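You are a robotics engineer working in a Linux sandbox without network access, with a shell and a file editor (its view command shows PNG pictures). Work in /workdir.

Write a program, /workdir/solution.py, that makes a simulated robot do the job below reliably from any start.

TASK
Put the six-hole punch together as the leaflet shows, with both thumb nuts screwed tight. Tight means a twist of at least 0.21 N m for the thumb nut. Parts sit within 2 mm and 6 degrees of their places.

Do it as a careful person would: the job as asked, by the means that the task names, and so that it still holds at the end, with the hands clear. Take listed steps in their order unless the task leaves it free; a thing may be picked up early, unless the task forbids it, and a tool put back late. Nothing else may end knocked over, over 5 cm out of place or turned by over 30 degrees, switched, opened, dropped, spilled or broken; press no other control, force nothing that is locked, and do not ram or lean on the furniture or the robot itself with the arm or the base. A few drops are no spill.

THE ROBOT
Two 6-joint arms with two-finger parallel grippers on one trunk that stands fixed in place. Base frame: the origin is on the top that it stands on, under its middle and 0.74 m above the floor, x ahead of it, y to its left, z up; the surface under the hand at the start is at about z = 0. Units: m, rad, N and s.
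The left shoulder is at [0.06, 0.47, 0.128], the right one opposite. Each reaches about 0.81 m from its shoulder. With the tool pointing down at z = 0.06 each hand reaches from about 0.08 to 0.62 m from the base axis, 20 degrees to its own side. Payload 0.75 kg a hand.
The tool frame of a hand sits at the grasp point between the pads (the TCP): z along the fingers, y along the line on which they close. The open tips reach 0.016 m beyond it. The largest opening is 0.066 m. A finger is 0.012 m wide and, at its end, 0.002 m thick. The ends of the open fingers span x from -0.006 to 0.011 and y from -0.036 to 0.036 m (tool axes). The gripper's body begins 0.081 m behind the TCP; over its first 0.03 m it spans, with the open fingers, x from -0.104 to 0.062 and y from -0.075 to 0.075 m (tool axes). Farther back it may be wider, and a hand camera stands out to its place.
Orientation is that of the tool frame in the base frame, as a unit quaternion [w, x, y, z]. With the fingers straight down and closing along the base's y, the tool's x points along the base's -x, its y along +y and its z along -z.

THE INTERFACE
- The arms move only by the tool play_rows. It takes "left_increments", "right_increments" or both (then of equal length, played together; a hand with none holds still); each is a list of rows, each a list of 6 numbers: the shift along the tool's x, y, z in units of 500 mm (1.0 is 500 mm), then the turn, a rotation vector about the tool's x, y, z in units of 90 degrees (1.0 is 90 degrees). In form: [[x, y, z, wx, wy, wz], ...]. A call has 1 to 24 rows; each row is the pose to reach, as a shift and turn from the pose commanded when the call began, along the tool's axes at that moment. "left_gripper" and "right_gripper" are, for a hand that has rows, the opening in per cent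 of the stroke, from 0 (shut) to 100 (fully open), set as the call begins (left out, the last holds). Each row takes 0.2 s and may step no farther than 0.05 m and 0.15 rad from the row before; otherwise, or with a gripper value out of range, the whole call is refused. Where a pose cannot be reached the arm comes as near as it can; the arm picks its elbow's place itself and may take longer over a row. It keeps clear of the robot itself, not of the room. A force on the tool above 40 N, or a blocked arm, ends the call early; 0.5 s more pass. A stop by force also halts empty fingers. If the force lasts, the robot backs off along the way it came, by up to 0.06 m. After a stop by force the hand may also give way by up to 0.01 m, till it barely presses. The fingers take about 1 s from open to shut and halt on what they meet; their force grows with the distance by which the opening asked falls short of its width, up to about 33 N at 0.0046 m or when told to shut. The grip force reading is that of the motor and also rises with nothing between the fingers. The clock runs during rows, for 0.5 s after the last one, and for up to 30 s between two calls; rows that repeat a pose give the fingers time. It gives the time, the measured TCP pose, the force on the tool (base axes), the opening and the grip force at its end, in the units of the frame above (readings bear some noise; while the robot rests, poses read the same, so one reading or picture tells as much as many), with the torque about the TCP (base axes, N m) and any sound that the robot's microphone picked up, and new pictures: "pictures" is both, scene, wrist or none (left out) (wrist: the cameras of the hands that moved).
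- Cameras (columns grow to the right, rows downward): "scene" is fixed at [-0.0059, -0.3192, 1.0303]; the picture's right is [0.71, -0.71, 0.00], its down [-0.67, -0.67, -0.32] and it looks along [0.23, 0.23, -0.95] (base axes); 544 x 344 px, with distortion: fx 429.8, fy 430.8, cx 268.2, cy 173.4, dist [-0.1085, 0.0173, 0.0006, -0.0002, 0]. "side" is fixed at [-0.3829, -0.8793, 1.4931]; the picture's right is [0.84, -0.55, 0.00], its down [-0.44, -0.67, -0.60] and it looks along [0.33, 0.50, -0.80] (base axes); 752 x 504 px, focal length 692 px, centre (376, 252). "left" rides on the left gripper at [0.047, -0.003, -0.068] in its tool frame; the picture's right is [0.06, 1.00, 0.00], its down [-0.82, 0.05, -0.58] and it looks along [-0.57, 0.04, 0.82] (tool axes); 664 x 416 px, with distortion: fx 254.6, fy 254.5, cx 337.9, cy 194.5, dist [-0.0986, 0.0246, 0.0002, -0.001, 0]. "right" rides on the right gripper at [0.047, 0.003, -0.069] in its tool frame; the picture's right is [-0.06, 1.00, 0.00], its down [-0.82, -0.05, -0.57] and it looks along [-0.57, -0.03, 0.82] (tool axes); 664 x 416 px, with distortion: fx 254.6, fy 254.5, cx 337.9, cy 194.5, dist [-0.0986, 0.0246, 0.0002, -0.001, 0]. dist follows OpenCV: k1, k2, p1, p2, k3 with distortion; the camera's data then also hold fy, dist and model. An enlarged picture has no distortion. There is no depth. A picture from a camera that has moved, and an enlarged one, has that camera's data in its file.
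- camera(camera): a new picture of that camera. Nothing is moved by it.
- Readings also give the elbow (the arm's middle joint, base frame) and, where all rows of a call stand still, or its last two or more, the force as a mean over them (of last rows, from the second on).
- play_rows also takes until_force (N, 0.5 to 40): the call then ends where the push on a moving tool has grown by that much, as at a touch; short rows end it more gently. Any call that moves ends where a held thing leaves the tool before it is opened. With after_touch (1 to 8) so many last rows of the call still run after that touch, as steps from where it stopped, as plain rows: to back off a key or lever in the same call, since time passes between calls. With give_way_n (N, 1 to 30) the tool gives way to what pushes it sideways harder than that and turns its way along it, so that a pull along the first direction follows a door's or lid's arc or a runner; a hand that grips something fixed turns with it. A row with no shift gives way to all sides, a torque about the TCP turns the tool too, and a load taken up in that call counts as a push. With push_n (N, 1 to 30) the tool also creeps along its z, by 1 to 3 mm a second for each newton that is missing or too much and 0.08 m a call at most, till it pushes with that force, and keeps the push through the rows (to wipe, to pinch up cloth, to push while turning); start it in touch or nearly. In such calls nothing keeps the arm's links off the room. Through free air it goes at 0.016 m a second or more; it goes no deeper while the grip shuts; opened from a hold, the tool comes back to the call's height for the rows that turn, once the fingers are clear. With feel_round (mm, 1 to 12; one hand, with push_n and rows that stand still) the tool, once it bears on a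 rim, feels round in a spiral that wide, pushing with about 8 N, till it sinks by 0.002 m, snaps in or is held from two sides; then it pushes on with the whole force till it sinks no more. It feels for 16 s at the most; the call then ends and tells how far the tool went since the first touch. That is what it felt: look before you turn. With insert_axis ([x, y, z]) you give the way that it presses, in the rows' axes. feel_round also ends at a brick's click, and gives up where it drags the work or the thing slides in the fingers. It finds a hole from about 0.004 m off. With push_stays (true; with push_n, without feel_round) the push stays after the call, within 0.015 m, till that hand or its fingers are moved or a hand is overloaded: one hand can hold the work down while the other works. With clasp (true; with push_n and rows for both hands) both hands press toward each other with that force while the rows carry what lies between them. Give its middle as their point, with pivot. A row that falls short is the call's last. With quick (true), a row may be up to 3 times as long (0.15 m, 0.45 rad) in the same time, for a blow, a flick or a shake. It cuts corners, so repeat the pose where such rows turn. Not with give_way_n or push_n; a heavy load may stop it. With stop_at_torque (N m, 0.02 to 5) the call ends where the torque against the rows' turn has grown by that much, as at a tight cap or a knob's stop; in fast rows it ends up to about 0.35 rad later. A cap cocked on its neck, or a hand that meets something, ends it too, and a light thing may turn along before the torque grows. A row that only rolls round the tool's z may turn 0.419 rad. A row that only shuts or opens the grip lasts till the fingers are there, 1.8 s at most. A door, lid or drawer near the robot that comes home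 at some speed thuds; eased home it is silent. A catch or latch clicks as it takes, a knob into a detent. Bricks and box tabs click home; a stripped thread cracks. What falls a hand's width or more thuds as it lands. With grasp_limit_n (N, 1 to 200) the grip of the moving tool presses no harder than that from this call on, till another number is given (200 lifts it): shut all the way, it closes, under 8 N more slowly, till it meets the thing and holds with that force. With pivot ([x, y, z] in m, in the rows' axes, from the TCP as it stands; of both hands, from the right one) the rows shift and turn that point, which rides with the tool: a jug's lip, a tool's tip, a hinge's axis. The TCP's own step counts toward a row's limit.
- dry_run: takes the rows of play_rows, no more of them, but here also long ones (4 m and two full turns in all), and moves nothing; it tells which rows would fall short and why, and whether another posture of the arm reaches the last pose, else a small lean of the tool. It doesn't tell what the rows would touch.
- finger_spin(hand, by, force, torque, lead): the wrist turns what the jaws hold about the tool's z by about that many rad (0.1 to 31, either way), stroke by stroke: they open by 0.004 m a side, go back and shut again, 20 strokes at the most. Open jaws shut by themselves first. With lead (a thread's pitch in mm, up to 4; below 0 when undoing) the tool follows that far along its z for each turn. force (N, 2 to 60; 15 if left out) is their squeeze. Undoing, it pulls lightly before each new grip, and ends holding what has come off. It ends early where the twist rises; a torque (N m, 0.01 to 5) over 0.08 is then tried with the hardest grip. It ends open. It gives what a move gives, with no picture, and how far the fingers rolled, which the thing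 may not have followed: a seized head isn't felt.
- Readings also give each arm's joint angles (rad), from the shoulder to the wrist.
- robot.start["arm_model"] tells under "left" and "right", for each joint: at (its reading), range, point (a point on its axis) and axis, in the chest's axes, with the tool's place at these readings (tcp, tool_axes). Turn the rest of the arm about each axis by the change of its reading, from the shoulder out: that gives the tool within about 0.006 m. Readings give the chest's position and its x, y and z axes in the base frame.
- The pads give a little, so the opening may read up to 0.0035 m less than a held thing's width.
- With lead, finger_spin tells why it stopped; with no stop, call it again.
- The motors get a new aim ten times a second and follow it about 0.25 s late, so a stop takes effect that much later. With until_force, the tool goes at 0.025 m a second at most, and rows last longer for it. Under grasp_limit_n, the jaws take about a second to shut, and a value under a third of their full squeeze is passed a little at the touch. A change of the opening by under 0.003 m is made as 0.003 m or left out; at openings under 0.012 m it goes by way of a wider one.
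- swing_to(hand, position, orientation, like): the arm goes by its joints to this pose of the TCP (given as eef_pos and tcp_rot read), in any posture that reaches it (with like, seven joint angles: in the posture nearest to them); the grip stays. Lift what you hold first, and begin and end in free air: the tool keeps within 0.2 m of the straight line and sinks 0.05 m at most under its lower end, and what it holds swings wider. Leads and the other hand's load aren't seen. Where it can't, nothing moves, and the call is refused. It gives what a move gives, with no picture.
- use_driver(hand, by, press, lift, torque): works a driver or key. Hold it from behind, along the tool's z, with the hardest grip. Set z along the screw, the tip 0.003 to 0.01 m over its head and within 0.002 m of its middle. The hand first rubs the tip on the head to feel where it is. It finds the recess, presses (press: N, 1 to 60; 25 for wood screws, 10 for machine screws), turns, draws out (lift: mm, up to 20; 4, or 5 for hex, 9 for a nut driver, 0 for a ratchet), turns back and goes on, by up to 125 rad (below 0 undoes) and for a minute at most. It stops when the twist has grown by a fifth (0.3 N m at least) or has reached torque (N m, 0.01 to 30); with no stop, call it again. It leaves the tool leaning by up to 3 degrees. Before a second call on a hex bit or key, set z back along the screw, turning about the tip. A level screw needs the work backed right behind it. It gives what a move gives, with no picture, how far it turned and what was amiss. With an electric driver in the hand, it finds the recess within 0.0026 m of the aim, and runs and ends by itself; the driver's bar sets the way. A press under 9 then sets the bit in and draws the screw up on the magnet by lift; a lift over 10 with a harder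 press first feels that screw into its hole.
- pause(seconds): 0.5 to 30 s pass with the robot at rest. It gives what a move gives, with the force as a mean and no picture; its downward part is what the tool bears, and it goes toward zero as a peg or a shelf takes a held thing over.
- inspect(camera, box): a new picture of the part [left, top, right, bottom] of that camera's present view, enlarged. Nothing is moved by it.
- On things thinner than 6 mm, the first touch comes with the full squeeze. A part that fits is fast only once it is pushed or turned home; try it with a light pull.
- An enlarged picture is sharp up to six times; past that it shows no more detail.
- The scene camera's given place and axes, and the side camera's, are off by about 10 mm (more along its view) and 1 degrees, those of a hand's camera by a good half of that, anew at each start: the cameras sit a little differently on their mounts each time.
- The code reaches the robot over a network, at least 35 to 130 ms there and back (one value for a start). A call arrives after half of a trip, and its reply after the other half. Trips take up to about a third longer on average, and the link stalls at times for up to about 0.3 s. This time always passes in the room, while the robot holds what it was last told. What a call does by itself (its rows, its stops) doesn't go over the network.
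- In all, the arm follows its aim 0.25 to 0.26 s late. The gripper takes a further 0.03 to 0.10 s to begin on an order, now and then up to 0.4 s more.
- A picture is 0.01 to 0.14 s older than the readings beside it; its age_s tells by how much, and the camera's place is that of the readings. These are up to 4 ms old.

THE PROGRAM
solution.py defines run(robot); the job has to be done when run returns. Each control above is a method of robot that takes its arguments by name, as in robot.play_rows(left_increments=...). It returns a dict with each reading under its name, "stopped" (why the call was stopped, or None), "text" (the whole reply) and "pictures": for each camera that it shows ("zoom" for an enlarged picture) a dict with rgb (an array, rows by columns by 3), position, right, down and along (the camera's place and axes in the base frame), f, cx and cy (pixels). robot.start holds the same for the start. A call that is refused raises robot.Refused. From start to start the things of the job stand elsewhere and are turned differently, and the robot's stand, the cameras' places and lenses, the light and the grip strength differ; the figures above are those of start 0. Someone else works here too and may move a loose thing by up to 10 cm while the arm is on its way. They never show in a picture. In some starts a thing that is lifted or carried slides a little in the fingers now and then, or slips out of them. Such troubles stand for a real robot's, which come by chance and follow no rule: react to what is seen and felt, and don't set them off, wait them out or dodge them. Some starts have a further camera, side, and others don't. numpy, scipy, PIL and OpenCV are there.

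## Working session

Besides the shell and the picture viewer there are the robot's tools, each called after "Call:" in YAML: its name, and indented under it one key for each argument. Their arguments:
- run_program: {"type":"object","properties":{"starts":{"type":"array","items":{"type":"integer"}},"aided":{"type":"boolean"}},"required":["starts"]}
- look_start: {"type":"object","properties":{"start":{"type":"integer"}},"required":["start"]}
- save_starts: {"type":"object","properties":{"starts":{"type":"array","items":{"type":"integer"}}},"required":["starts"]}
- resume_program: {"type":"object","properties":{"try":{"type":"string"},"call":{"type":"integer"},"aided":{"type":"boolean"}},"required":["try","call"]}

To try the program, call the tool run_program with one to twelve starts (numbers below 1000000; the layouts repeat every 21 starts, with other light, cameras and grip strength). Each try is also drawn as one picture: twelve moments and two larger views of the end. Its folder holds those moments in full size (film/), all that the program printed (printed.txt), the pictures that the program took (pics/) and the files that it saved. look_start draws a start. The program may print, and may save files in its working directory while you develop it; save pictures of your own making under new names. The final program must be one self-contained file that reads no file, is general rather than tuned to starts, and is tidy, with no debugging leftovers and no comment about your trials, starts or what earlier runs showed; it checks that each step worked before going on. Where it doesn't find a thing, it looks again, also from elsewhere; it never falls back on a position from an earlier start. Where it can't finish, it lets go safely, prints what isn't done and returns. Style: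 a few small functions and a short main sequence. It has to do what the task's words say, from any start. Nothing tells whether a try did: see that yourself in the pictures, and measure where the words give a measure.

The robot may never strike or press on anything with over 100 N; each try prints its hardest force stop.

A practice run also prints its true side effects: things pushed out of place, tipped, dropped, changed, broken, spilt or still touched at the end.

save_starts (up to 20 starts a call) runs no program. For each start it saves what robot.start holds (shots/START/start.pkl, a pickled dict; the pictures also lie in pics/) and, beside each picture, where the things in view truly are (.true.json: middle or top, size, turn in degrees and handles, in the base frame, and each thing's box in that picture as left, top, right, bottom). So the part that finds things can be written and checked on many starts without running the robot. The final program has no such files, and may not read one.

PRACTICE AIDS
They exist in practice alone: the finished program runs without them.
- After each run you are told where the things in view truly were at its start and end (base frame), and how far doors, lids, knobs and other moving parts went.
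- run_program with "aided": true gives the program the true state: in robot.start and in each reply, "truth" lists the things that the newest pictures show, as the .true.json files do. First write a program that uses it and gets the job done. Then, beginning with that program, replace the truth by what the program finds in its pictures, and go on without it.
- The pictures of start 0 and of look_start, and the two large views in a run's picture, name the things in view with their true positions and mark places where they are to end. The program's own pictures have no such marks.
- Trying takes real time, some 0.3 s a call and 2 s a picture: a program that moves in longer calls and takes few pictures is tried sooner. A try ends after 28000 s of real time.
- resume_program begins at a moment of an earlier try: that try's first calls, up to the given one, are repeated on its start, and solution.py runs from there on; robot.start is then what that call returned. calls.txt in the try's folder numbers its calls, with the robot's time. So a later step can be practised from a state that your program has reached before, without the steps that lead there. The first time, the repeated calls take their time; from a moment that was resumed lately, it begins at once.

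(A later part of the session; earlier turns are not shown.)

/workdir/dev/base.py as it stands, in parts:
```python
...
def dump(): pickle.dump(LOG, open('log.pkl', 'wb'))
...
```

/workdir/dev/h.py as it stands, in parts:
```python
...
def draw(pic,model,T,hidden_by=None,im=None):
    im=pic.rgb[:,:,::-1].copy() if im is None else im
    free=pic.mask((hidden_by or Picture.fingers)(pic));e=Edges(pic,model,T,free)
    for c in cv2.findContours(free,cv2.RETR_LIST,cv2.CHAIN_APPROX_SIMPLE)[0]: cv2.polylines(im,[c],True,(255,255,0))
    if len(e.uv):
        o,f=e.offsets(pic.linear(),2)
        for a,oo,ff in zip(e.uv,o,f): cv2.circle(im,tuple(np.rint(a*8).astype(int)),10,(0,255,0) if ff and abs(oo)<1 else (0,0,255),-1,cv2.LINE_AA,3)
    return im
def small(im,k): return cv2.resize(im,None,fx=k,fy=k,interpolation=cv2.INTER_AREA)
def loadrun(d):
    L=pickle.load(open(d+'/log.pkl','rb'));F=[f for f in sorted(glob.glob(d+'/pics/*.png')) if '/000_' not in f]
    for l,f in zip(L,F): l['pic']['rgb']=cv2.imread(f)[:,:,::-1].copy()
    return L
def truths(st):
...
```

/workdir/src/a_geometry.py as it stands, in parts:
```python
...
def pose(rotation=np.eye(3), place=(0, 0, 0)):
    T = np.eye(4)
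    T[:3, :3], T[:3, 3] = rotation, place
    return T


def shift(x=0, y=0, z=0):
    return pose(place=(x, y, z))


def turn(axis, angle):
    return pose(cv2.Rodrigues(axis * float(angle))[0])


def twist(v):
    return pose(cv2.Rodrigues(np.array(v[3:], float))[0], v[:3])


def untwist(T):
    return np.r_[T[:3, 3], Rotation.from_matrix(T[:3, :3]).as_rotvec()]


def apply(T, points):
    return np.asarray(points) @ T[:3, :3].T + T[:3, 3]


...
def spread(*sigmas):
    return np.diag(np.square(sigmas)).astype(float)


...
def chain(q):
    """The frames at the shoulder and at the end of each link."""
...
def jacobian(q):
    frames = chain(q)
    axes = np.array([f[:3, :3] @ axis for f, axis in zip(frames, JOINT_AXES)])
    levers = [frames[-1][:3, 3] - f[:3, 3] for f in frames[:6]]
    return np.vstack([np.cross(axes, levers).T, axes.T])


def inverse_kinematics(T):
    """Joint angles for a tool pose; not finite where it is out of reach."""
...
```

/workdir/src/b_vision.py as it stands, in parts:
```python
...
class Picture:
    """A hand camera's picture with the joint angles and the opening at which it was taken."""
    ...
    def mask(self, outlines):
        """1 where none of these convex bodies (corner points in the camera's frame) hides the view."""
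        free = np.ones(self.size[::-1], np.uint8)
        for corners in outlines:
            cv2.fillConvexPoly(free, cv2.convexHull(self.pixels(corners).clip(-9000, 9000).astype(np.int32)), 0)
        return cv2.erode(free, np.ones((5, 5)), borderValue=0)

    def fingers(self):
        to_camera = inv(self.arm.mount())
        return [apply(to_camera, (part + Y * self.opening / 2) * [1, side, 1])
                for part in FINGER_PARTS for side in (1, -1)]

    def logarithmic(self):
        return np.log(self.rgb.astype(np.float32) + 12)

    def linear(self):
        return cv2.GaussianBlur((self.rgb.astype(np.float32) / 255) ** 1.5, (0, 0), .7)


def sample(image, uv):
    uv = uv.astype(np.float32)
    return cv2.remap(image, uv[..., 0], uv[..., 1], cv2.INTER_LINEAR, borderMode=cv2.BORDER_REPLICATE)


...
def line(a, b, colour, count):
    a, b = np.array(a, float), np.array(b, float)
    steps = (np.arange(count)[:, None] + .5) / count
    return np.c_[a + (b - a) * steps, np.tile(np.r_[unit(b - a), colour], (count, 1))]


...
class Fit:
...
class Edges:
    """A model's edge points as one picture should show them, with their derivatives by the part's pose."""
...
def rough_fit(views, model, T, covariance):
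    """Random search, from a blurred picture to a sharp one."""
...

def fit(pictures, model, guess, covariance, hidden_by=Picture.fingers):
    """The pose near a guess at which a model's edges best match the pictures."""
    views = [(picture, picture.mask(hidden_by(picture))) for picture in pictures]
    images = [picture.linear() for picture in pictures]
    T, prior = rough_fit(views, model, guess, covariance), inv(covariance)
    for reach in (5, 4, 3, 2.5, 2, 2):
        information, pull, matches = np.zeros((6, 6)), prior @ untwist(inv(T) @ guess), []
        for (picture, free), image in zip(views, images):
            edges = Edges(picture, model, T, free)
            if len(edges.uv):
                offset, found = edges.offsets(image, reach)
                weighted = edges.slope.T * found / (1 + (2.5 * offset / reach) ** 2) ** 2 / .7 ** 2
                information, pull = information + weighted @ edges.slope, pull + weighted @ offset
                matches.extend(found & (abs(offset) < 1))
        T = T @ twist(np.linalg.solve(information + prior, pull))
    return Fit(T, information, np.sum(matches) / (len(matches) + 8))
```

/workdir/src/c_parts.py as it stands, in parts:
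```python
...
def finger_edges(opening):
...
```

```bash
cd /workdir; cat > src/d_arm.py <<'E'
# ---------------------------------------------------------------- an arm

ERROR_SIGMAS = np.r_[.03, .02, .02, .07, .03, .05, 6, 6, 6, .012, .012, .012, 2.5, 2.5, 2.5, .003, .003, .003]


class Arm:
    """One arm. Its errors are six joint offsets, the twist of its camera's mount and that of its base."""

    def __init__(self, robot, side):
        self.robot, self.side = robot, side
        self.sign = 1 if side == "left" else -1
        self.shoulder = shift(60, 470 * self.sign, 128)
        self.errors = np.zeros(18)
        self.read(robot.start)
        self.command = self.q
        data = robot.start["pictures"][side]
        camera = pose(np.c_[data["right"], data["down"], data["along"]], np.array(data["position"]) * 1000)
        self.given_mount = twist(untwist(inv(self.tool(self.q)) @ camera))

    def tool(self, q):
        return self.shoulder @ twist(self.errors[12:]) @ chain(q + self.errors[:6])[-1]

    def mount(self):
        return self.given_mount @ twist(self.errors[6:12])

    def joints(self, T):
        return inverse_kinematics(inv(self.shoulder @ twist(self.errors[12:])) @ T) - self.errors[:6]

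    def read(self, reply):
        """Takes in a reply; the coarse joint readings are refined by the finer pose reading."""
        self.opening = reply[self.side + "_grip_width"] * 1000
        angles = np.array(reply[self.side + "_joint angles"])[[0, 1, 3, 4, 5, 6]]
        q = angles * [-self.sign, 1, 1, -self.sign, 1, -self.sign]
        T = self.shoulder @ chain(q)[-1]
        rotation = Rotation.from_quat(np.roll(reply[self.side + "_tcp_rot"], -1))
        gap = np.r_[np.array(reply[self.side + "_eef_pos"]) * 1000 - T[:3, 3],
                    (rotation * Rotation.from_matrix(T[:3, :3].T)).as_rotvec()]
        weights = 1 / np.r_[.05, .05, .05, 8e-4, 8e-4, 8e-4]
        rows = np.vstack([jacobian(q) * weights[:, None], np.eye(6) / 6e-4])
        self.q = q + np.linalg.lstsq(rows, np.r_[gap * weights, np.zeros(6)], rcond=None)[0]
        return reply


E
cat > src/e_scene.py <<'E'
# ---------------------------------------------------------------- finding things on the table

TABLE = np.array([[-110, -540], [610, 560]])


def table_grid(step, region=TABLE):
    return np.stack(np.meshgrid(*(np.arange(a, b, step) for a, b in region.T), [0.], indexing="ij"), -1)[:, :, 0]


def colours(picture):
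    """Coolness, greenness and lightness of each pixel, against the wood of the table."""
    image = cv2.GaussianBlur(picture.logarithmic(), (0, 0), 1) @ np.float32([COOL, [-.5, 1, -.5], LIGHT]).T
    free = picture.mask(picture.fingers())[::4, ::4] > 0
    return image - np.float32([*picture.arm.wood, np.median(image[::4, ::4, 2][free])])


def wood_colour(pictures):
    pixels = np.vstack([p.logarithmic()[::8, ::8][p.mask(p.fingers())[::8, ::8] > 0] for p in pictures])
    chroma = pixels @ np.array([COOL, [-.5, 1, -.5]]).T
    return np.median(chroma[chroma[:, 0] < np.percentile(chroma[:, 0], 70)], axis=0)


def ramp(values, low, high):
    return np.clip((values - low) / (high - low), 0, 1)


def top_view(pictures, likeness, grid):
    """The mean likeness of the grid's points in the pictures that show them, and how well they are shown."""
    total, shown = np.zeros((2, *grid.shape[:2]), np.float32)
    for picture in pictures:
        points = apply(inv(picture.camera()), grid)
        uv = picture.pixels(points)
        weight = sample(picture.mask(picture.fingers()), uv) * (points[..., 2] > 20) * picture.focal[0] / norm(points, axis=-1)
        total += weight * sample(likeness(*np.moveaxis(colours(picture), -1, 0)), uv)
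        shown += weight
    return total / (shown + 1e-6), ramp(shown, 0, .5)


def rectangles(pictures, likeness, length, width, z, step=3, count=3):
    """Poses of the rectangles at height z that stand out most from their surroundings."""
    grid = table_grid(step) + Z * z
    image, shown = top_view(pictures, likeness, grid)
    offsets = table_grid(step, np.array([[-1, -1], [1, 1]]) * step * int((length / 2 + 20) / step) + [[0], [1]])
    found = []
    for yaw in np.arange(0, np.pi, 5 / length * 2):
        outside = np.max(abs(apply(turn(Z, -yaw), offsets))[..., :2] - [length / 2, width / 2], -1)
        means = []
        for part in (np.float32((outside < 0) & (outside > -20)), np.float32((outside > 2) & (outside < 12))):
            total, seen = (cv2.filter2D(m, -1, part / part.sum(), borderType=cv2.BORDER_CONSTANT) for m in (image * shown, shown))
            means.append(total / (seen + .15))
        score = means[0] - means[1]
        best = np.unravel_index(score.argmax(), score.shape)
        found.append((score[best], shift(*grid[best][:2]) @ turn(Z, yaw)))
    chosen = []
    for _, T in sorted(found, key=lambda f: -f[0]):
        if all(norm(untwist(inv(other) @ T) * [1, 1, 1, 0, 0, length / 2]) > 25 for other in chosen):
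            chosen.append(T)
    return chosen[:count]


def grey(cool, green, light):
    return ramp(cool, .25, .5) * ramp(cool, 1.4, 1.1)


def blue(cool, green, light):
    return ramp(cool, 1., 1.3)


def red(cool, green, light):
    return ramp(green, -.2, -.35)


E
cat > dev/t1.py <<'E'
for f in 'a_geometry b_vision c_parts d_arm e_scene'.split(): exec(open(f'/workdir/src/{f}.py').read())
exec(open('/workdir/dev/h.py').read())
class Rb: pass
def load(d):
    st=int(d.split('start')[1]);rb=Rb();rb.start=pickle.load(open(f'shots/{st%21}/start.pkl','rb'))
    arms={s:Arm(rb,s) for s in('left','right')};P=[]
    for l in loadrun(d):
        a=arms[l['side']];s=a.side
        a.read({s+'_grip_width':l['w'],s+'_joint angles':l['q'],s+'_eef_pos':l['p'],s+'_tcp_rot':np.roll(Rotation.from_matrix(l['R']).as_quat(),1)})
        p=Picture(l['pic'],a);p.tag=l['tag'];P.append(p)
    for a in arms.values(): a.wood=wood_colour([p for p in P if p.arm is a])
    return st,list(arms.values()),P
def fit_mount(arm,pics):
    # all pictures at one posture
    out=[]
    for p in pics:
        T=arm.tool(p.q);C=arm.given_mount
        f=fit([p],lambda eye:finger_edges(p.opening),T,spread(5,5,5,.012,.012,.012),lambda p:[])
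        out.append((p,f,inv(T)@f.pose))
    return out
if __name__=='__main__':
  ims=[]
  for d in sorted(glob.glob('runs/008_*')):
    st,arms,P=load(d)
    for a in arms:
        t=time.time();o=fit_mount(a,[p for p in P if p.arm is a and p.tag[:4]=='grip'])
        for p,f,D_ in o: print(st,a.side,a.wood,p.opening,round(f.quality,2),untwist(D_)*[1,1,1,1e3,1e3,1e3]);ims.append(small(draw(p,lambda e:finger_edges(p.opening),f.pose,lambda p:[]),.7))
  grid(ims,4,'v/a.png')
E
export OMP_NUM_THREADS=1; time python3 dev/t1.py
```

```text
0 left [-0.34 -0.04] 23.400000000000002 0.94 [ 0.    4.6   7.11 -1.04  3.69 16.17]
0 left [-0.34 -0.04] 65.69999999999999 0.92 [ 0.02  4.6   7.15 -2.62  6.34 12.54]
0 right [-0.39 -0.02] 23.400000000000002 0.88 [ 4.01 -0.71 -2.12 -5.71 -2.04  2.94]
0 right [-0.39 -0.02] 66.0 0.92 [ 4.27 -0.71 -2.71 -3.96  0.77  7.21]
16 left [-0.46 -0.02] 23.599999999999998 0.94 [ 0.35  5.35 -3.33  3.87 -0.15 15.31]
16 left [-0.46 -0.02] 66.0 0.91 [ 0.45  5.38 -3.5   4.7   2.84 14.67]
16 right [-0.42 -0.02] 23.599999999999998 0.84 [  1.1    8.35   7.85  -9.12   4.22 -12.24]
16 right [-0.42 -0.02] 66.0 0.56 [  4.92  11.55  -4.15 -15.91   9.69  16.16]
3 left [-0.35 -0.03] 22.700000000000003 0.93 [-2.17  3.12  3.04  9.92 -2.76  7.24]
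3 left [-0.35 -0.03] 65.9 0.93 [-1.96  3.11  2.7   8.34 -1.32  2.98]
3 right [-0.36 -0.03] 23.2 0.83 [-6.75 -4.82 -0.1  -5.21  0.06 -4.41]
3 right [-0.36 -0.03] 65.69999999999999 0.88 [-6.86 -4.93  0.15 -8.36 -2.99 -6.05]
9 left [-0.32 -0.03] 23.2 0.94 [ 8.61 -4.55 10.82  8.9  -0.36  6.84]
9 left [-0.32 -0.03] 65.5 0.94 [ 8.63 -4.54 10.86  7.29  1.75  3.23]
9 right [-0.3  -0.03] 23.2 0.9 [ -1.73  -0.18   6.14  -0.45   3.77 -17.88]
9 right [-0.3  -0.03] 65.8 0.9 [ -1.9   -0.19   6.61   1.52   5.43 -13.28]
real	0m2.788s
user	0m2.594s
sys	0m0.189s
```

View /workdir/v/a.png

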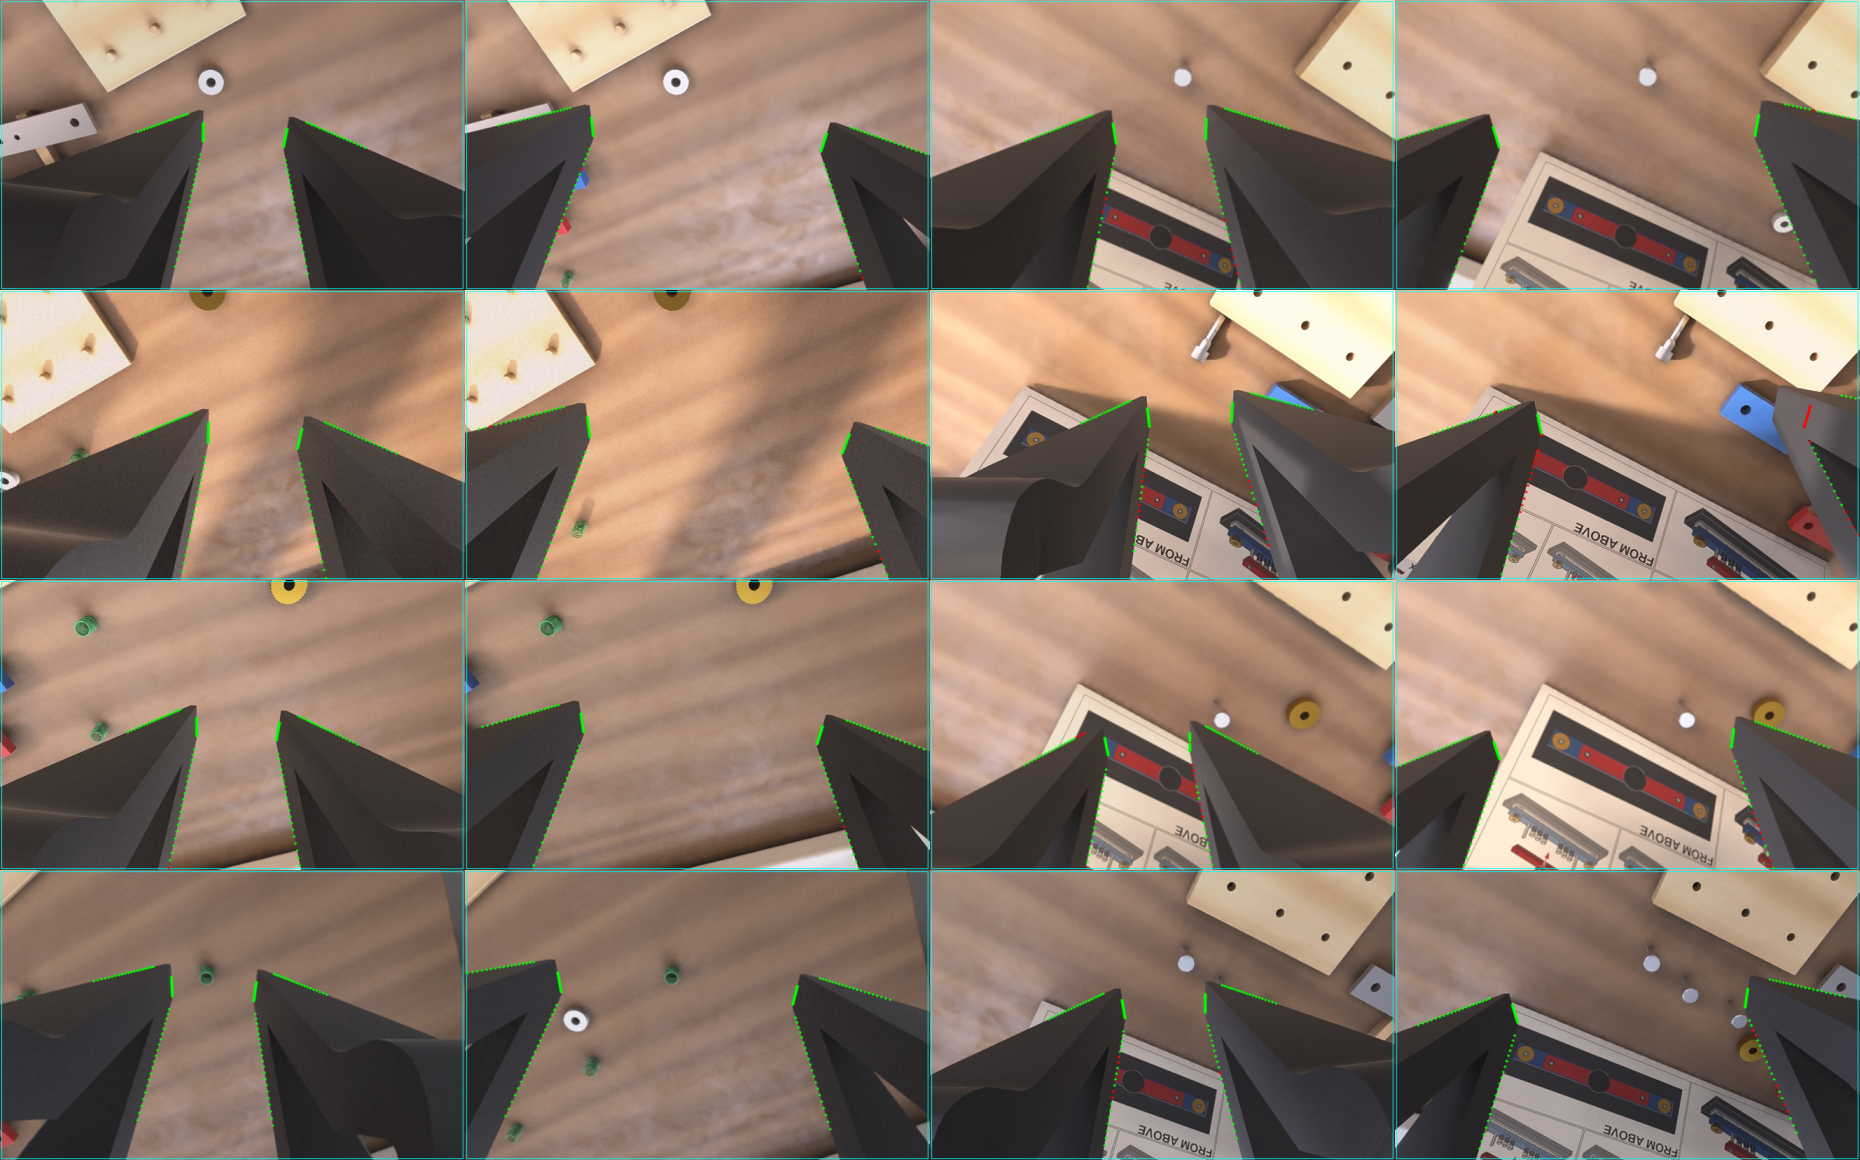

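```bash
cd /workdir; python3 - <<'E'
import re
s=open('src/b_vision.py').read()
a=s.index('def fit(pictures')
s=s[:a]+'''def fine_fit(views, model, T, guess, prior):
    images = [picture.linear() for picture, _ in views]
    for reach in (5, 4, 3, 2.5, 2, 2):
        information, pull, matches = np.zeros((6, 6)), prior @ untwist(inv(T) @ guess), []
        for (picture, free), image in zip(views, images):
            edges = Edges(picture, model, T, free)
            if len(edges.uv):
                offset, found = edges.offsets(image, reach)
                weighted = edges.slope.T * found / (1 + (2.5 * offset / reach) ** 2) ** 2 / .7 ** 2
                information, pull = information + weighted @ edges.slope, pull + weighted @ offset
                matches.extend(found & (abs(offset) < 1))
        T = T @ twist(np.linalg.solve(information + prior, pull))
    return Fit(T, information, np.sum(matches) / (len(matches) + 8))


def fit(pictures, model, guess, covariance, hidden_by=Picture.fingers, tries=3):
    """The pose near a guess at which a model's edges best match the pictures."""
    views, fits = [(picture, picture.mask(hidden_by(picture))) for picture in pictures], []
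    while len(fits) < tries and all(f.quality < .8 for f in fits):
        fits.append(fine_fit(views, model, rough_fit(views, model, guess, covariance), guess, inv(covariance)))
    return max(fits, key=lambda f: f.quality)


'''
open('src/b_vision.py','w').write(s)
E
cat > src/f_calib.py <<'E'
# ---------------------------------------------------------------- self-calibration

class Calibration:
    """Finds the arms' errors, and the poses of things at rest, from sightings in many pictures."""

    def __init__(self, arms, poses):
        self.arms, self.poses, self.sightings = arms, poses, []
        self.adjust()

    def predict(self, picture, thing):
        """A thing's pose before the camera (thing None: the fingers), and its derivative by the unknowns."""
        arm = picture.arm

        def seen():
            return inv(arm.mount()) if thing is None else inv(picture.camera()) @ self.poses[thing]

        now, errors, derivative = seen(), arm.errors, np.zeros((6, 36 + 6 * len(self.poses)))
        for k, step in enumerate(np.eye(18) * 1e-4):
            arm.errors = errors + step
            derivative[:, 18 * self.arms.index(arm) + k] = untwist(inv(now) @ seen()) / 1e-4
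        arm.errors = errors
        if thing is not None:
            derivative[:, 36 + 6 * thing:42 + 6 * thing] = np.eye(6)
        return now, derivative

    def sight(self, picture, model, thing=None):
        """Looks for a thing in a picture, as far round as the unknowns allow; tells whether it was seen."""
        now, derivative = self.predict(picture, thing)
        covariance = 2 * derivative @ self.covariance @ derivative.T + spread(1.5, 1.5, 1.5, .008, .008, .008)
        found = fit([picture], model, picture.camera() @ now, covariance, *([] if thing is not None else [lambda p: []]))
        if found.quality > .6:
            weight = found.information @ inv(3 * np.eye(6) + spread(.2, .2, .2, 7e-4, 7e-4, 7e-4) @ found.information)
            self.sightings.append((picture, thing, inv(picture.camera()) @ found.pose, weight))
        return found.quality > .6

    def adjust(self):
        """Robust least squares. The first thing lies flat on the table and so fixes the heights."""
        sigmas = np.r_[ERROR_SIGMAS, ERROR_SIGMAS, 15, 15, .2, 1e-3, 1e-3, .05, np.tile([5, 5, 5, .03, .03, .03], len(self.poses) - 1)]
        for _ in range(3):
            wanted = np.zeros(len(sigmas))
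            wanted[:36] = -np.concatenate([arm.errors for arm in self.arms])
            wanted[38:41] = -self.poses[0][2, 3], *np.cross(Z, self.poses[0][2, :3])[:2]
            matrix, pull = np.diag(sigmas ** -2), wanted / sigmas ** 2
            for picture, thing, seen, weight in self.sightings:
                now, derivative = self.predict(picture, thing)
                gap = untwist(inv(now) @ seen)
                weighted = derivative.T @ weight / np.sqrt(1 + gap @ weight @ gap / 10)
                matrix, pull = matrix + weighted @ derivative, pull + weighted @ gap
            self.covariance = inv(matrix)
            step = self.covariance @ pull
            for arm, change in zip(self.arms, step[:36].reshape(2, 18)):
                arm.errors = arm.errors + change
            self.poses = [T @ twist(change) for T, change in zip(self.poses, step[36:].reshape(-1, 6))]


E
cat > dev/t1.py <<'E'
for f in 'a_geometry b_vision c_parts d_arm e_scene f_calib'.split(): exec(open(f'/workdir/src/{f}.py').read())
exec(open('/workdir/dev/h.py').read())
class Rb: pass
def load(d):
    st=int(d.split('start')[1]);rb=Rb();rb.start=pickle.load(open(f'shots/{st%21}/start.pkl','rb'))
    arms={s:Arm(rb,s) for s in('left','right')};P=[]
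    for l in loadrun(d):
        a=arms[l['side']];s=a.side
        a.read({s+'_grip_width':l['w'],s+'_joint angles':l['q'],s+'_eef_pos':l['p'],s+'_tcp_rot':np.roll(Rotation.from_matrix(l['R']).as_quat(),1)})
        p=Picture(l['pic'],a);p.tag=l['tag'];P.append(p)
    for a in arms.values(): a.wood=wood_colour([p for p in P if p.arm is a])
    return st,list(arms.values()),P
def xyy(T): return np.r_[T[:3,3],np.degrees(np.arctan2(T[1,0],T[0,0]))%180,T[2,:2]*1000]
def calib(st,arms,P,verbose=True):
    t=time.time();C=Calibration(arms,[np.eye(4)]);o=''
    for p in P:
        if p.tag[:4]=='grip': o+='+' if C.sight(p,lambda e:finger_edges(p.opening)) else '-';C.adjust()
    V=[p for p in P if p.tag=='view']
    c=rectangles(V,grey,310,86,16,4);C.poses[0]=c[0]
    if verbose: print('rough',xyy(c[0]),round(time.time()-t))
    for p in V: o+='+' if C.sight(p,foot_edges,0) else '-';C.adjust()
    if verbose: print(o,xyy(C.poses[0]),round(time.time()-t))
    S=[p for p in P if p.tag=='survey'];models=[foot_edges,die_edges,guide_edges,press_edges]
    for m,like,l,w,h in((die_edges,grey,284,30,6),(guide_edges,blue,284,30,14),(press_edges,red,190,26,12)):
        c=rectangles(V+S,like,l,w,h+8);fs=[]
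        for T in c:
            best=sorted(V+S,key=lambda p:-len(Edges(p,m,T,p.mask(p.fingers())).uv))[:4]
            fs.append(fit(best,m,T@shift(z=8),spread(4,3,6,.03,.04,.02),tries=2))
            if fs[-1].quality>.6:break
        if verbose: print([round(f.quality,2) for f in fs],xyy(c[0]),xyy(fs[-1].pose),round(time.time()-t))
        C.poses.append(max(fs,key=lambda f:f.quality).pose)
    C.adjust();C.sightings=[s for s in C.sightings if s[1] is None];o=''
    for k,m in enumerate(models):
        for p in V+S:
            e=Edges(p,m,C.poses[k],p.mask(p.fingers()))
            if len(e.uv)>e.hidden*.7: o+='+' if C.sight(p,m,k) else '-'
        o+=' '
    C.adjust();C.adjust()
    if verbose:
        print(o,round(time.time()-t));tr={t['name']:t for t in truths(st)}
        for T,n in zip(C.poses,('punch foot','die plate','guide bar','press bar')): print('  ',xyy(T),np.array(tr[n]['centre'])*1000,tr[n]['yaw']%180,tr[n]['tilt'])
        for a in arms: print('  ',a.errors*np.where(ERROR_SIGMAS<1,1000,1))
        print('   chi',np.percentile([(lambda g:g@w@g)(untwist(inv(C.predict(p,k)[0])@s)) for p,k,s,w in C.sightings],[25,50,75,90,100]))
    return C
if __name__=='__main__':
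  for d in sys.argv[1:]:
    st,arms,P=load(d);print('==',st);C=calib(st,arms,P)
    pickle.dump(([a.errors for a in arms],C.poses),open(f'dev/cal{st}.pkl','wb'))
E
export OMP_NUM_THREADS=1; (python3 dev/t1.py runs/008_start{0,3} > v/o1 2>&1 &  python3 dev/t1.py runs/008_start{9,16} > v/o2 2>&1; wait); cat v/o1 v/o2
```

```text
== 0
rough [150.    36.     0.    79.47   0.     0.  ] 1
++++++++-+++++++-+++ [149.22  31.43  -0.04  83.66  -0.05  -1.25] 3
[np.float64(0.67)] [331.    63.     0.    78.68   0.     0.  ] [329.9   62.01  18.    77.96  -2.58  -3.22] 5
[np.float64(0.56), np.float64(0.35), np.float64(0.42)] [328.    60.     0.    78.68   0.     0.  ] [340.25 103.96   9.82  78.17  11.36 -44.76] 8
[np.float64(0.46), np.float64(0.19), np.float64(0.09)] [382.   51.    0.   78.4   0.    0. ] [366.78 -50.34  13.33  93.21 -35.25  -9.87] 10
++++++++++++++ +++++++++++++++++ +++++++++++++++++ +++++++++-+++-++++  15
   [149.82  31.27  -0.02  83.84  -0.19  -1.91] [154.  32.  29.] 83.0 0
   [329.89  63.04  19.72  78.17  -2.38   7.76] [276.  75.  15.] 78.0 0
   [329.95  63.1   12.45  78.22  -0.36 -20.75] [333.  63.  42.] 78.0 0
   [383.77  51.86  12.25  78.24   0.36 -17.37] [387.  51.  30.] 78.0 0
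   [ 19.26  -9.11   4.21 -34.49  25.31  40.88  -4.85   3.5   -6.2   -5.14   2.41 -12.29   0.36  -0.59   2.09   2.52   8.37   0.19]
   [ 29.08   2.42  -7.44 -68.23  -1.33 -22.86   0.84   2.17   4.37   2.11   3.07  -7.54  -0.36   0.58   1.14   0.5    8.16   0.29]
   chi [ 1.77  3.64 11.08 17.41 99.34]
== 3
rough [134.    -4.     0.    83.17   0.     0.  ] 1
++++++++-+++++++-+++ [124.81 -14.43  -0.04  85.03  -0.03  -1.08] 3
[np.float64(0.47), np.float64(0.26), np.float64(0.26)] [286.   21.    0.   92.8   0.    0. ] [288.3   57.59   0.82  94.58  87.19 -46.97] 6
[np.float64(0.6)] [286.   24.    0.   92.8   0.    0. ] [284.23  23.22  11.26  92.51  -1.22  31.53] 8
[np.float64(0.54), np.float64(0.1), np.float64(0.14)] [340.    24.     0.    93.48   0.     0.  ] [342.72 -85.04  14.62  90.12  -7.69 -62.68] 10
++++++++++++++ ++++++++++++++++++++++ ++++++++++++++++++++++ ++++++++++++++++++  15
   [124.66 -15.11  -0.04  85.07   0.13  -1.7 ] [128. -15.  29.] 85.0 0
   [284.9   22.72  17.94  92.6    1.49  21.28] [228.  21.  15.] 93.0 0
   [284.75  22.73  10.95  92.59   0.66   6.96] [286.  24.  42.] 93.0 0
   [340.26  25.32  10.17  92.51  -1.28 -40.78] [341.  26.  30.] 93.0 0
   [  1.06   6.12  -3.48 -18.31  -8.06 -84.21  -3.6    0.16  -3.7    3.02   6.5    2.11  -0.06   1.29   2.48   0.19   8.72   0.01]
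   [ -8.73   9.29  -0.22  15.     8.4  -53.35   5.24  -5.5   -4.1    2.84  -7.95   0.18   0.05  -1.29   3.63   0.56   6.06  -0.09]
   chi [ 2.26  7.37 14.92 29.34 83.23]
== 9
rough [198.   -52.     0.    88.72   0.     0.  ] 1
++++++++++++++++++++ [195.99 -34.4   -0.03  89.12  -0.38  -0.54] 3
[np.float64(0.63)] [103.   -24.     0.    88.77   0.     0.  ] [101.65 -24.95   7.98  88.26  -4.31  34.36] 5
[np.float64(0.85)] [109.   -24.     0.    86.75   0.     0.  ] [102.07 -25.22   1.3   88.33  -7.02  11.82] 6
[np.float64(0.65)] [400.   -33.     0.    90.47   0.     0.  ] [401.69 -31.7   12.52  92.07  24.74  13.36] 8
+++++++++++++++++ ++++++++++++ ++++++++++++ ++++++++++++++  11
   [197.81 -36.14  -0.02  89.06  -0.78  -0.72] [199. -39.  29.] 88.0 0
   [104.56 -25.96   8.4   88.23   0.52  20.94] [290. -43.  15.] 90.0 0
   [104.59 -26.     1.09  88.22  -0.87   0.58] [106. -27.  30.] 87.0 0
   [402.55 -35.89  12.97  91.47  -0.73  17.59] [403. -42.  30.] 90.0 0
   [14.65  5.29 -3.02  9.82 49.07 17.67  3.72 13.42 -3.9  -0.03  3.6   0.86  0.27 -0.18  1.76  6.12 -4.25  0.15]
   [ 22.17  -3.35 -10.55 -13.57 -21.02 -20.04   0.57   1.79  -6.53  -4.57  -4.56  12.31  -0.27   0.19   1.25   0.52  10.04   0.22]
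   chi [ 1.85  3.79  9.32 15.5  53.22]
== 16
rough [174.   -48.     0.    81.32   0.     0.  ] 1
++++++++++++++++++++ [180.94 -43.91  -0.03  87.55  -0.27  -0.22] 3
[np.float64(0.62)] [ 328.   -153.      0.     90.79    0.      0.  ] [ 325.39 -153.01   19.18   91.28   79.8    -8.66] 4
[np.float64(0.57), np.float64(0.31), np.float64(0.23)] [ 328.   -150.      0.     90.79    0.      0.  ] [323.59 -28.39  17.05  91.17  18.84 -61.6 ] 7
[np.float64(0.67)] [388.   -66.     0.    90.47   0.     0.  ] [390.39 -64.72  12.96  90.87   6.53  -6.51] 9
+++++++++++++ ++++++++++++++ +++++++--+++++ +++++++++++++++  13
   [182.83 -44.28  -0.03  87.64  -0.13  -0.31] [187. -42.  29.] 88.0 0
   [ 326.9  -154.21   19.53   91.37   83.44   10.12] [282. -66.  15.] 91.0 0
   [ 326.98 -153.72   11.98   91.37   80.69  -12.25] [ 330. -154.   41.] 91.0 5
   [391.51 -66.51  12.06  90.9    1.02   6.51] [395. -65.  30.] 91.0 0
   [ 3.15 11.76  4.57 -9.05  9.48 38.14 -5.91 -1.89  2.72  0.39  7.41 -9.29  0.21 -0.94  3.79  0.12 -3.7   0.03]
   [ 25.66   6.05  -7.97 -82.69  22.58 -42.32  -7.6    5.42  -5.58  -3.98  -6.86   4.87  -0.21   0.95   0.93  -1.03   5.61   0.26]
   chi [ 1.86  3.57  9.   17.08 91.35]
```

```bash
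cd /workdir; cat > dev/t2.py <<'E'
__name__='x';exec(open('dev/t1.py').read())
ims=[]
for d in sorted(glob.glob('runs/008_*')):
    st,arms,P=load(d);er,poses=pickle.load(open(f'dev/cal{st}.pkl','rb'))
    for a,e in zip(arms,er):a.errors=e
    tr={t['name']:t for t in truths(st)};print('==',st)
    for n,z,pts in(('punch foot',16,[(40,25),(-90,-25)]),('die plate',3,[(0,0),(95,0),(-95,0)]),('guide bar',-15.5,[(0,0),(105,0),(-105,0)]),('press bar',-5.5,[(50,0),(-50,0)])):
        c=np.array(tr[n]['centre'])*1000;T=shift(c[0]-3,c[1],z if n=='punch foot' else c[2]+z)@turn(Z,np.radians(tr[n]['yaw']));v=[]
        for p in P:
            if p.tag[:4]=='grip':continue
            uv=p.pixels(apply(inv(p.camera())@T,[(x,y,0) for x,y in pts]))[None];ok=sample(p.mask(p.fingers()),uv)[0]>0
            v+=list(sample(colours(p),uv)[0][ok])
        print(n,np.percentile(v,[10,50,90],axis=0).T.ravel())
    g=table_grid(1.5)+Z*10;S=[p for p in P if p.tag=='survey']
    im=np.stack([top_view(S,f,g)[0] for f in(lambda c,g,l:c*.7+.3,lambda c,g,l:g*2+.4,lambda c,g,l:l*.5+.4)],-1);ims.append((im[::-1,::-1].clip(0,1)*255).astype(np.uint8))
grid(ims,2,'v/a.png')
E
export OMP_NUM_THREADS=1; python3 dev/t2.py
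```

```text
== 0
punch foot [ 0.38  0.45  0.48 -0.03 -0.02 -0.02 -0.18 -0.13 -0.03]
die plate [ 0.29  0.36  0.41 -0.01 -0.    0.01  0.08  0.34  0.53]
guide bar [ 0.62  1.14  1.26 -0.06 -0.03  0.    0.01  0.1   0.36]
press bar [-0.58 -0.12  0.25 -0.48 -0.3  -0.11 -0.07  0.15  0.42]
== 16
punch foot [ 0.44  0.45  0.46 -0.04 -0.03 -0.02 -0.3  -0.2  -0.07]
die plate [ 0.37  0.39  0.44 -0.02 -0.01 -0.01  0.04  0.23  0.44]
guide bar [ 0.88  1.09  1.2  -0.07 -0.05 -0.04 -0.25 -0.11  0.08]
press bar [-0.53 -0.35  0.04 -0.46 -0.41 -0.25 -0.48 -0.18  0.25]
== 3
punch foot [ 0.34  0.39  0.44 -0.02 -0.02 -0.01 -0.18 -0.12 -0.01]
die plate [ 0.29  0.35  0.41 -0.01  0.    0.02  0.28  0.46  0.61]
guide bar [ 0.87  1.08  1.19 -0.06 -0.05 -0.03  0.01  0.09  0.16]
press bar [-0.48 -0.34 -0.17 -0.45 -0.39 -0.33 -0.09  0.01  0.16]
== 9
punch foot [ 0.39  0.44  0.46 -0.02 -0.02 -0.01 -0.21 -0.08 -0.03]
die plate [ 0.33  0.38  0.41 -0.01 -0.    0.01  0.33  0.46  0.64]
guide bar [ 0.9   1.14  1.2  -0.06 -0.04 -0.03 -0.03  0.09  0.16]
press bar [-0.48 -0.27 -0.06 -0.43 -0.35 -0.26 -0.14  0.13  0.4 ]
```

View /workdir/v/a.png

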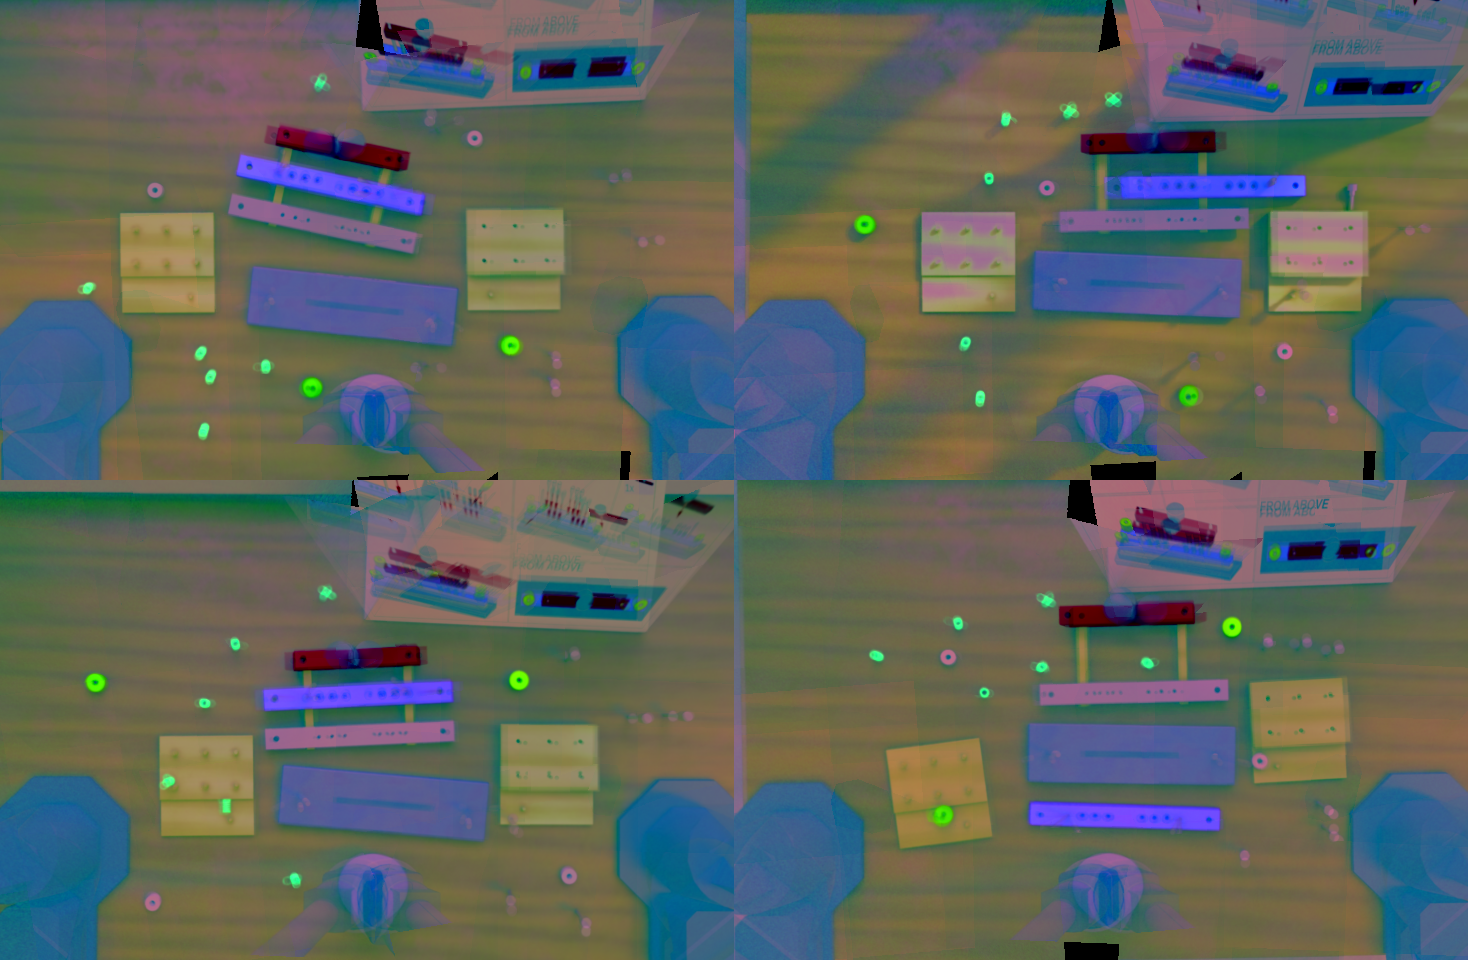

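```bash
cd /workdir; python3 - <<'E'
s=open('src/e_scene.py').read()
s=s.replace("ramp(cool, .25, .5) * ramp(cool, 1.4, 1.1)","ramp(cool, .15, .3) * ramp(cool, .85, .65)").replace("ramp(cool, 1., 1.3)","ramp(cool, .65, .9)").replace("ramp(green, -.2, -.35)","ramp(green, -.12, -.25)")
open('src/e_scene.py','w').write(s)
E
cat > dev/t3.py <<'E'
__name__='x';exec(open('dev/t1.py').read())
models=[foot_edges,die_edges,guide_edges,press_edges];K=list(D)
own={0:'Hf Ls Ws Wf Lf Bf',1:'rd rp Wd',2:'Hg rg rgp pd Wg',3:'rr Hp Wp'}
for d in sys.argv[1:]:
    st,arms,P=load(d);C=calib(st,arms,P,False);D0=dict(D);N=60+len(K)
    for it in range(4):
        sig=np.r_[ERROR_SIGMAS,ERROR_SIGMAS,15,15,.2,1e-3,1e-3,.05,np.tile([5,5,5,.03,.03,.03],3),[2]*len(K)];w=np.zeros(N);w[:36]=-np.concatenate([a.errors for a in arms]);w[38:41]=-C.poses[0][2,3],*np.cross(Z,C.poses[0][2,:3])[:2];w[60:]=[D0[k]-D[k] for k in K]
        H=np.diag(sig**-2.);g=w/sig**2;R=[]
        for p,k,s,W in C.sightings:
            now,J=C.predict(p,k);J=np.c_[J,np.zeros((6,len(K)))]
            if k is None: H+=J.T@W@J;g+=J.T@W@untwist(inv(now)@s);continue
            free=p.mask(p.fingers());e=Edges(p,models[k],C.poses[k],free);o,f=e.offsets(p.linear(),2.5);A=e.slope@J
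            for key in own[k].split():
                D[key]+=1e-4;e2=Edges(p,models[k],C.poses[k],free);D[key]-=1e-4
                if len(e2.uv)==len(e.uv):A[:,60+K.index(key)]=np.sum((e2.uv-e.uv)*e.normal,1)/1e-4
            ww=f/(1+o**2)**2/1.5**2;H+=A.T@(A*ww[:,None]);g+=A.T@(ww*o);R+=list(o[f])
        x=np.linalg.solve(H,g)
        for a,c in zip(arms,x[:36].reshape(2,18)):a.errors=a.errors+c
        C.poses=[T@twist(c) for T,c in zip(C.poses,x[36:60].reshape(-1,6))]
        for k,v in zip(K,x[60:]):D[k]+=v
    print(st,' '.join('%s %.2f'%kv for kv in D.items()),'mad',np.median(np.abs(R)).round(2));print('  ',*[xyy(T) for T in C.poses]);print('  ',*[a.errors[12:]*[1,1,1,1e3,1e3,1e3] for a in arms]);D.update(D0)
    pickle.dump(([a.errors for a in arms],C.poses),open(f'dev/cal{st}.pkl','wb'))
E
export OMP_NUM_THREADS=1; (python3 dev/t3.py runs/008_start{0,3} > v/o1 2>&1 &  python3 dev/t3.py runs/008_start{9,16} > v/o2 2>&1; wait); cat v/o1 v/o2
```

```text
0 Hf 15.27 Ls 145.12 Ws 8.93 Wf 84.74 Lf 309.14 rd 4.17 rp 2.53 Hg 13.88 rg 4.35 rgp 2.88 pd 2.92 rr 4.50 Hp 11.77 Wp 25.71 Wd 30.32 Wg 29.78 Bf 1.49 mad 0.18
   [151.2   30.86   0.01  83.84  -0.41  -0.72] [273.48  74.54  11.78  78.18  -0.47  -5.7 ] [330.43  62.7   11.88  78.16  -0.41 -24.53] [384.    51.46  12.1   78.13  -0.45  -0.77]
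   [ 0.36 -1.08 -0.39  1.48  2.62  0.19] [-0.34  1.1  -0.78  2.56  3.57  0.29]
3 Hf 14.97 Ls 145.05 Ws 8.97 Wf 84.90 Lf 308.74 rd 4.18 rp 2.57 Hg 13.69 rg 4.41 rgp 2.91 pd 3.04 rr 4.50 Hp 11.66 Wp 25.63 Wd 30.31 Wg 29.78 Bf 0.93 mad 0.17
   [126.81 -14.88  -0.    85.07  -0.21  -0.36] [227.76  20.09  10.41  92.58  -0.04   2.85] [285.74  22.64  10.16  92.57   0.64   8.58] [340.78  25.09   9.8   92.5   -0.64  -2.53]
   [-0.04  0.72 -0.58  0.24  2.96  0.02] [ 0.07 -0.73  0.76  2.82  0.02 -0.1 ]
9 Hf 15.41 Ls 145.07 Ws 8.94 Wf 84.99 Lf 309.21 rd 4.19 rp 2.58 Hg 13.53 rg 4.35 rgp 2.93 pd 3.05 rr 4.47 Hp 11.44 Wp 26.03 Wd 30.22 Wg 29.80 Bf 2.13 mad 0.2
   [198.82 -36.32   0.02  89.03  -0.53  -0.44] [290.16 -39.11  11.73  91.44  -2.17 -10.47] [105.57 -26.29   0.02  88.21  -1.72   7.18] [402.74 -36.2   12.21  91.43  -3.96  24.77]
   [ 0.26 -1.2  -1.49  4.1  -5.56  0.16] [-0.28  1.21 -0.92  1.21  9.95  0.21]
16 Hf 14.90 Ls 145.02 Ws 8.96 Wf 85.30 Lf 308.78 rd 4.26 rp 2.62 Hg 13.84 rg 4.45 rgp 2.91 pd 2.91 rr 4.53 Hp 11.55 Wp 25.89 Wd 30.09 Wg 29.64 Bf 1.92 mad 0.19
   [183.52 -44.47   0.01  87.52  -0.19   0.01] [278.47 -68.48  10.97  90.87   0.86  -3.33] [ 326.8  -153.83   10.29   91.33   81.24   -0.9 ] [391.35 -66.86  10.68  90.74  -2.35  11.21]
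   [ 0.21 -1.77  0.01  0.05 -3.79  0.03] [-0.19  1.77 -1.26  0.86  3.86  0.24]
```

```bash
cd /workdir; cat > dev/t4.py <<'E'
__name__='x';exec(open('dev/t1.py').read())
st,arms,P=load('runs/008_start0');er,poses=pickle.load(open(f'dev/cal{st}.pkl','rb'))
for a,e in zip(arms,er):a.errors=e
S=[p for p in P if p.tag=='survey']
def rgbtop(S,reg,z,step):
    g=table_grid(step,np.array(reg))+Z*z;tot=0;sh=0
    for p in S:
        pts=apply(inv(p.camera()),g);uv=p.pixels(pts);w=(sample(p.mask(p.fingers()),uv)*(pts[...,2]>20))[...,None];tot=tot+w*sample(p.rgb,uv).astype(float);sh=sh+w
    im=(tot/(sh+1e-6))[::-1,::-1,::-1].astype(np.uint8).copy()
    for x in range(-200,700,50):
        r=int((reg[1][0]-x)/step);cv2.line(im,(0,r),(8,r),(255,0,0));cv2.putText(im,str(x),(8,r+4),0,.35,(255,0,0))
    for y in range(-600,600,50):
        c=int((reg[1][1]-y)/step);cv2.line(im,(c,0),(c,8),(255,0,0));cv2.putText(im,str(y),(c-12,18),0,.35,(255,0,0))
    cv2.putText(im,'z=%g'%z,(40,40),0,.5,(0,0,255));return im
if __name__=='x' and len(sys.argv)>1:
  grid([rgbtop(S,[[130,220],[310,400]],z,.5) for z in(6,10,14,18,22)]+[rgbtop(S,[[130,-400],[310,-220]],z,.5) for z in(6,14,20,24,28)],5,'v/a.png')
E
export OMP_NUM_THREADS=1; python3 dev/t4.py 1
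```

```text
(no output)
```

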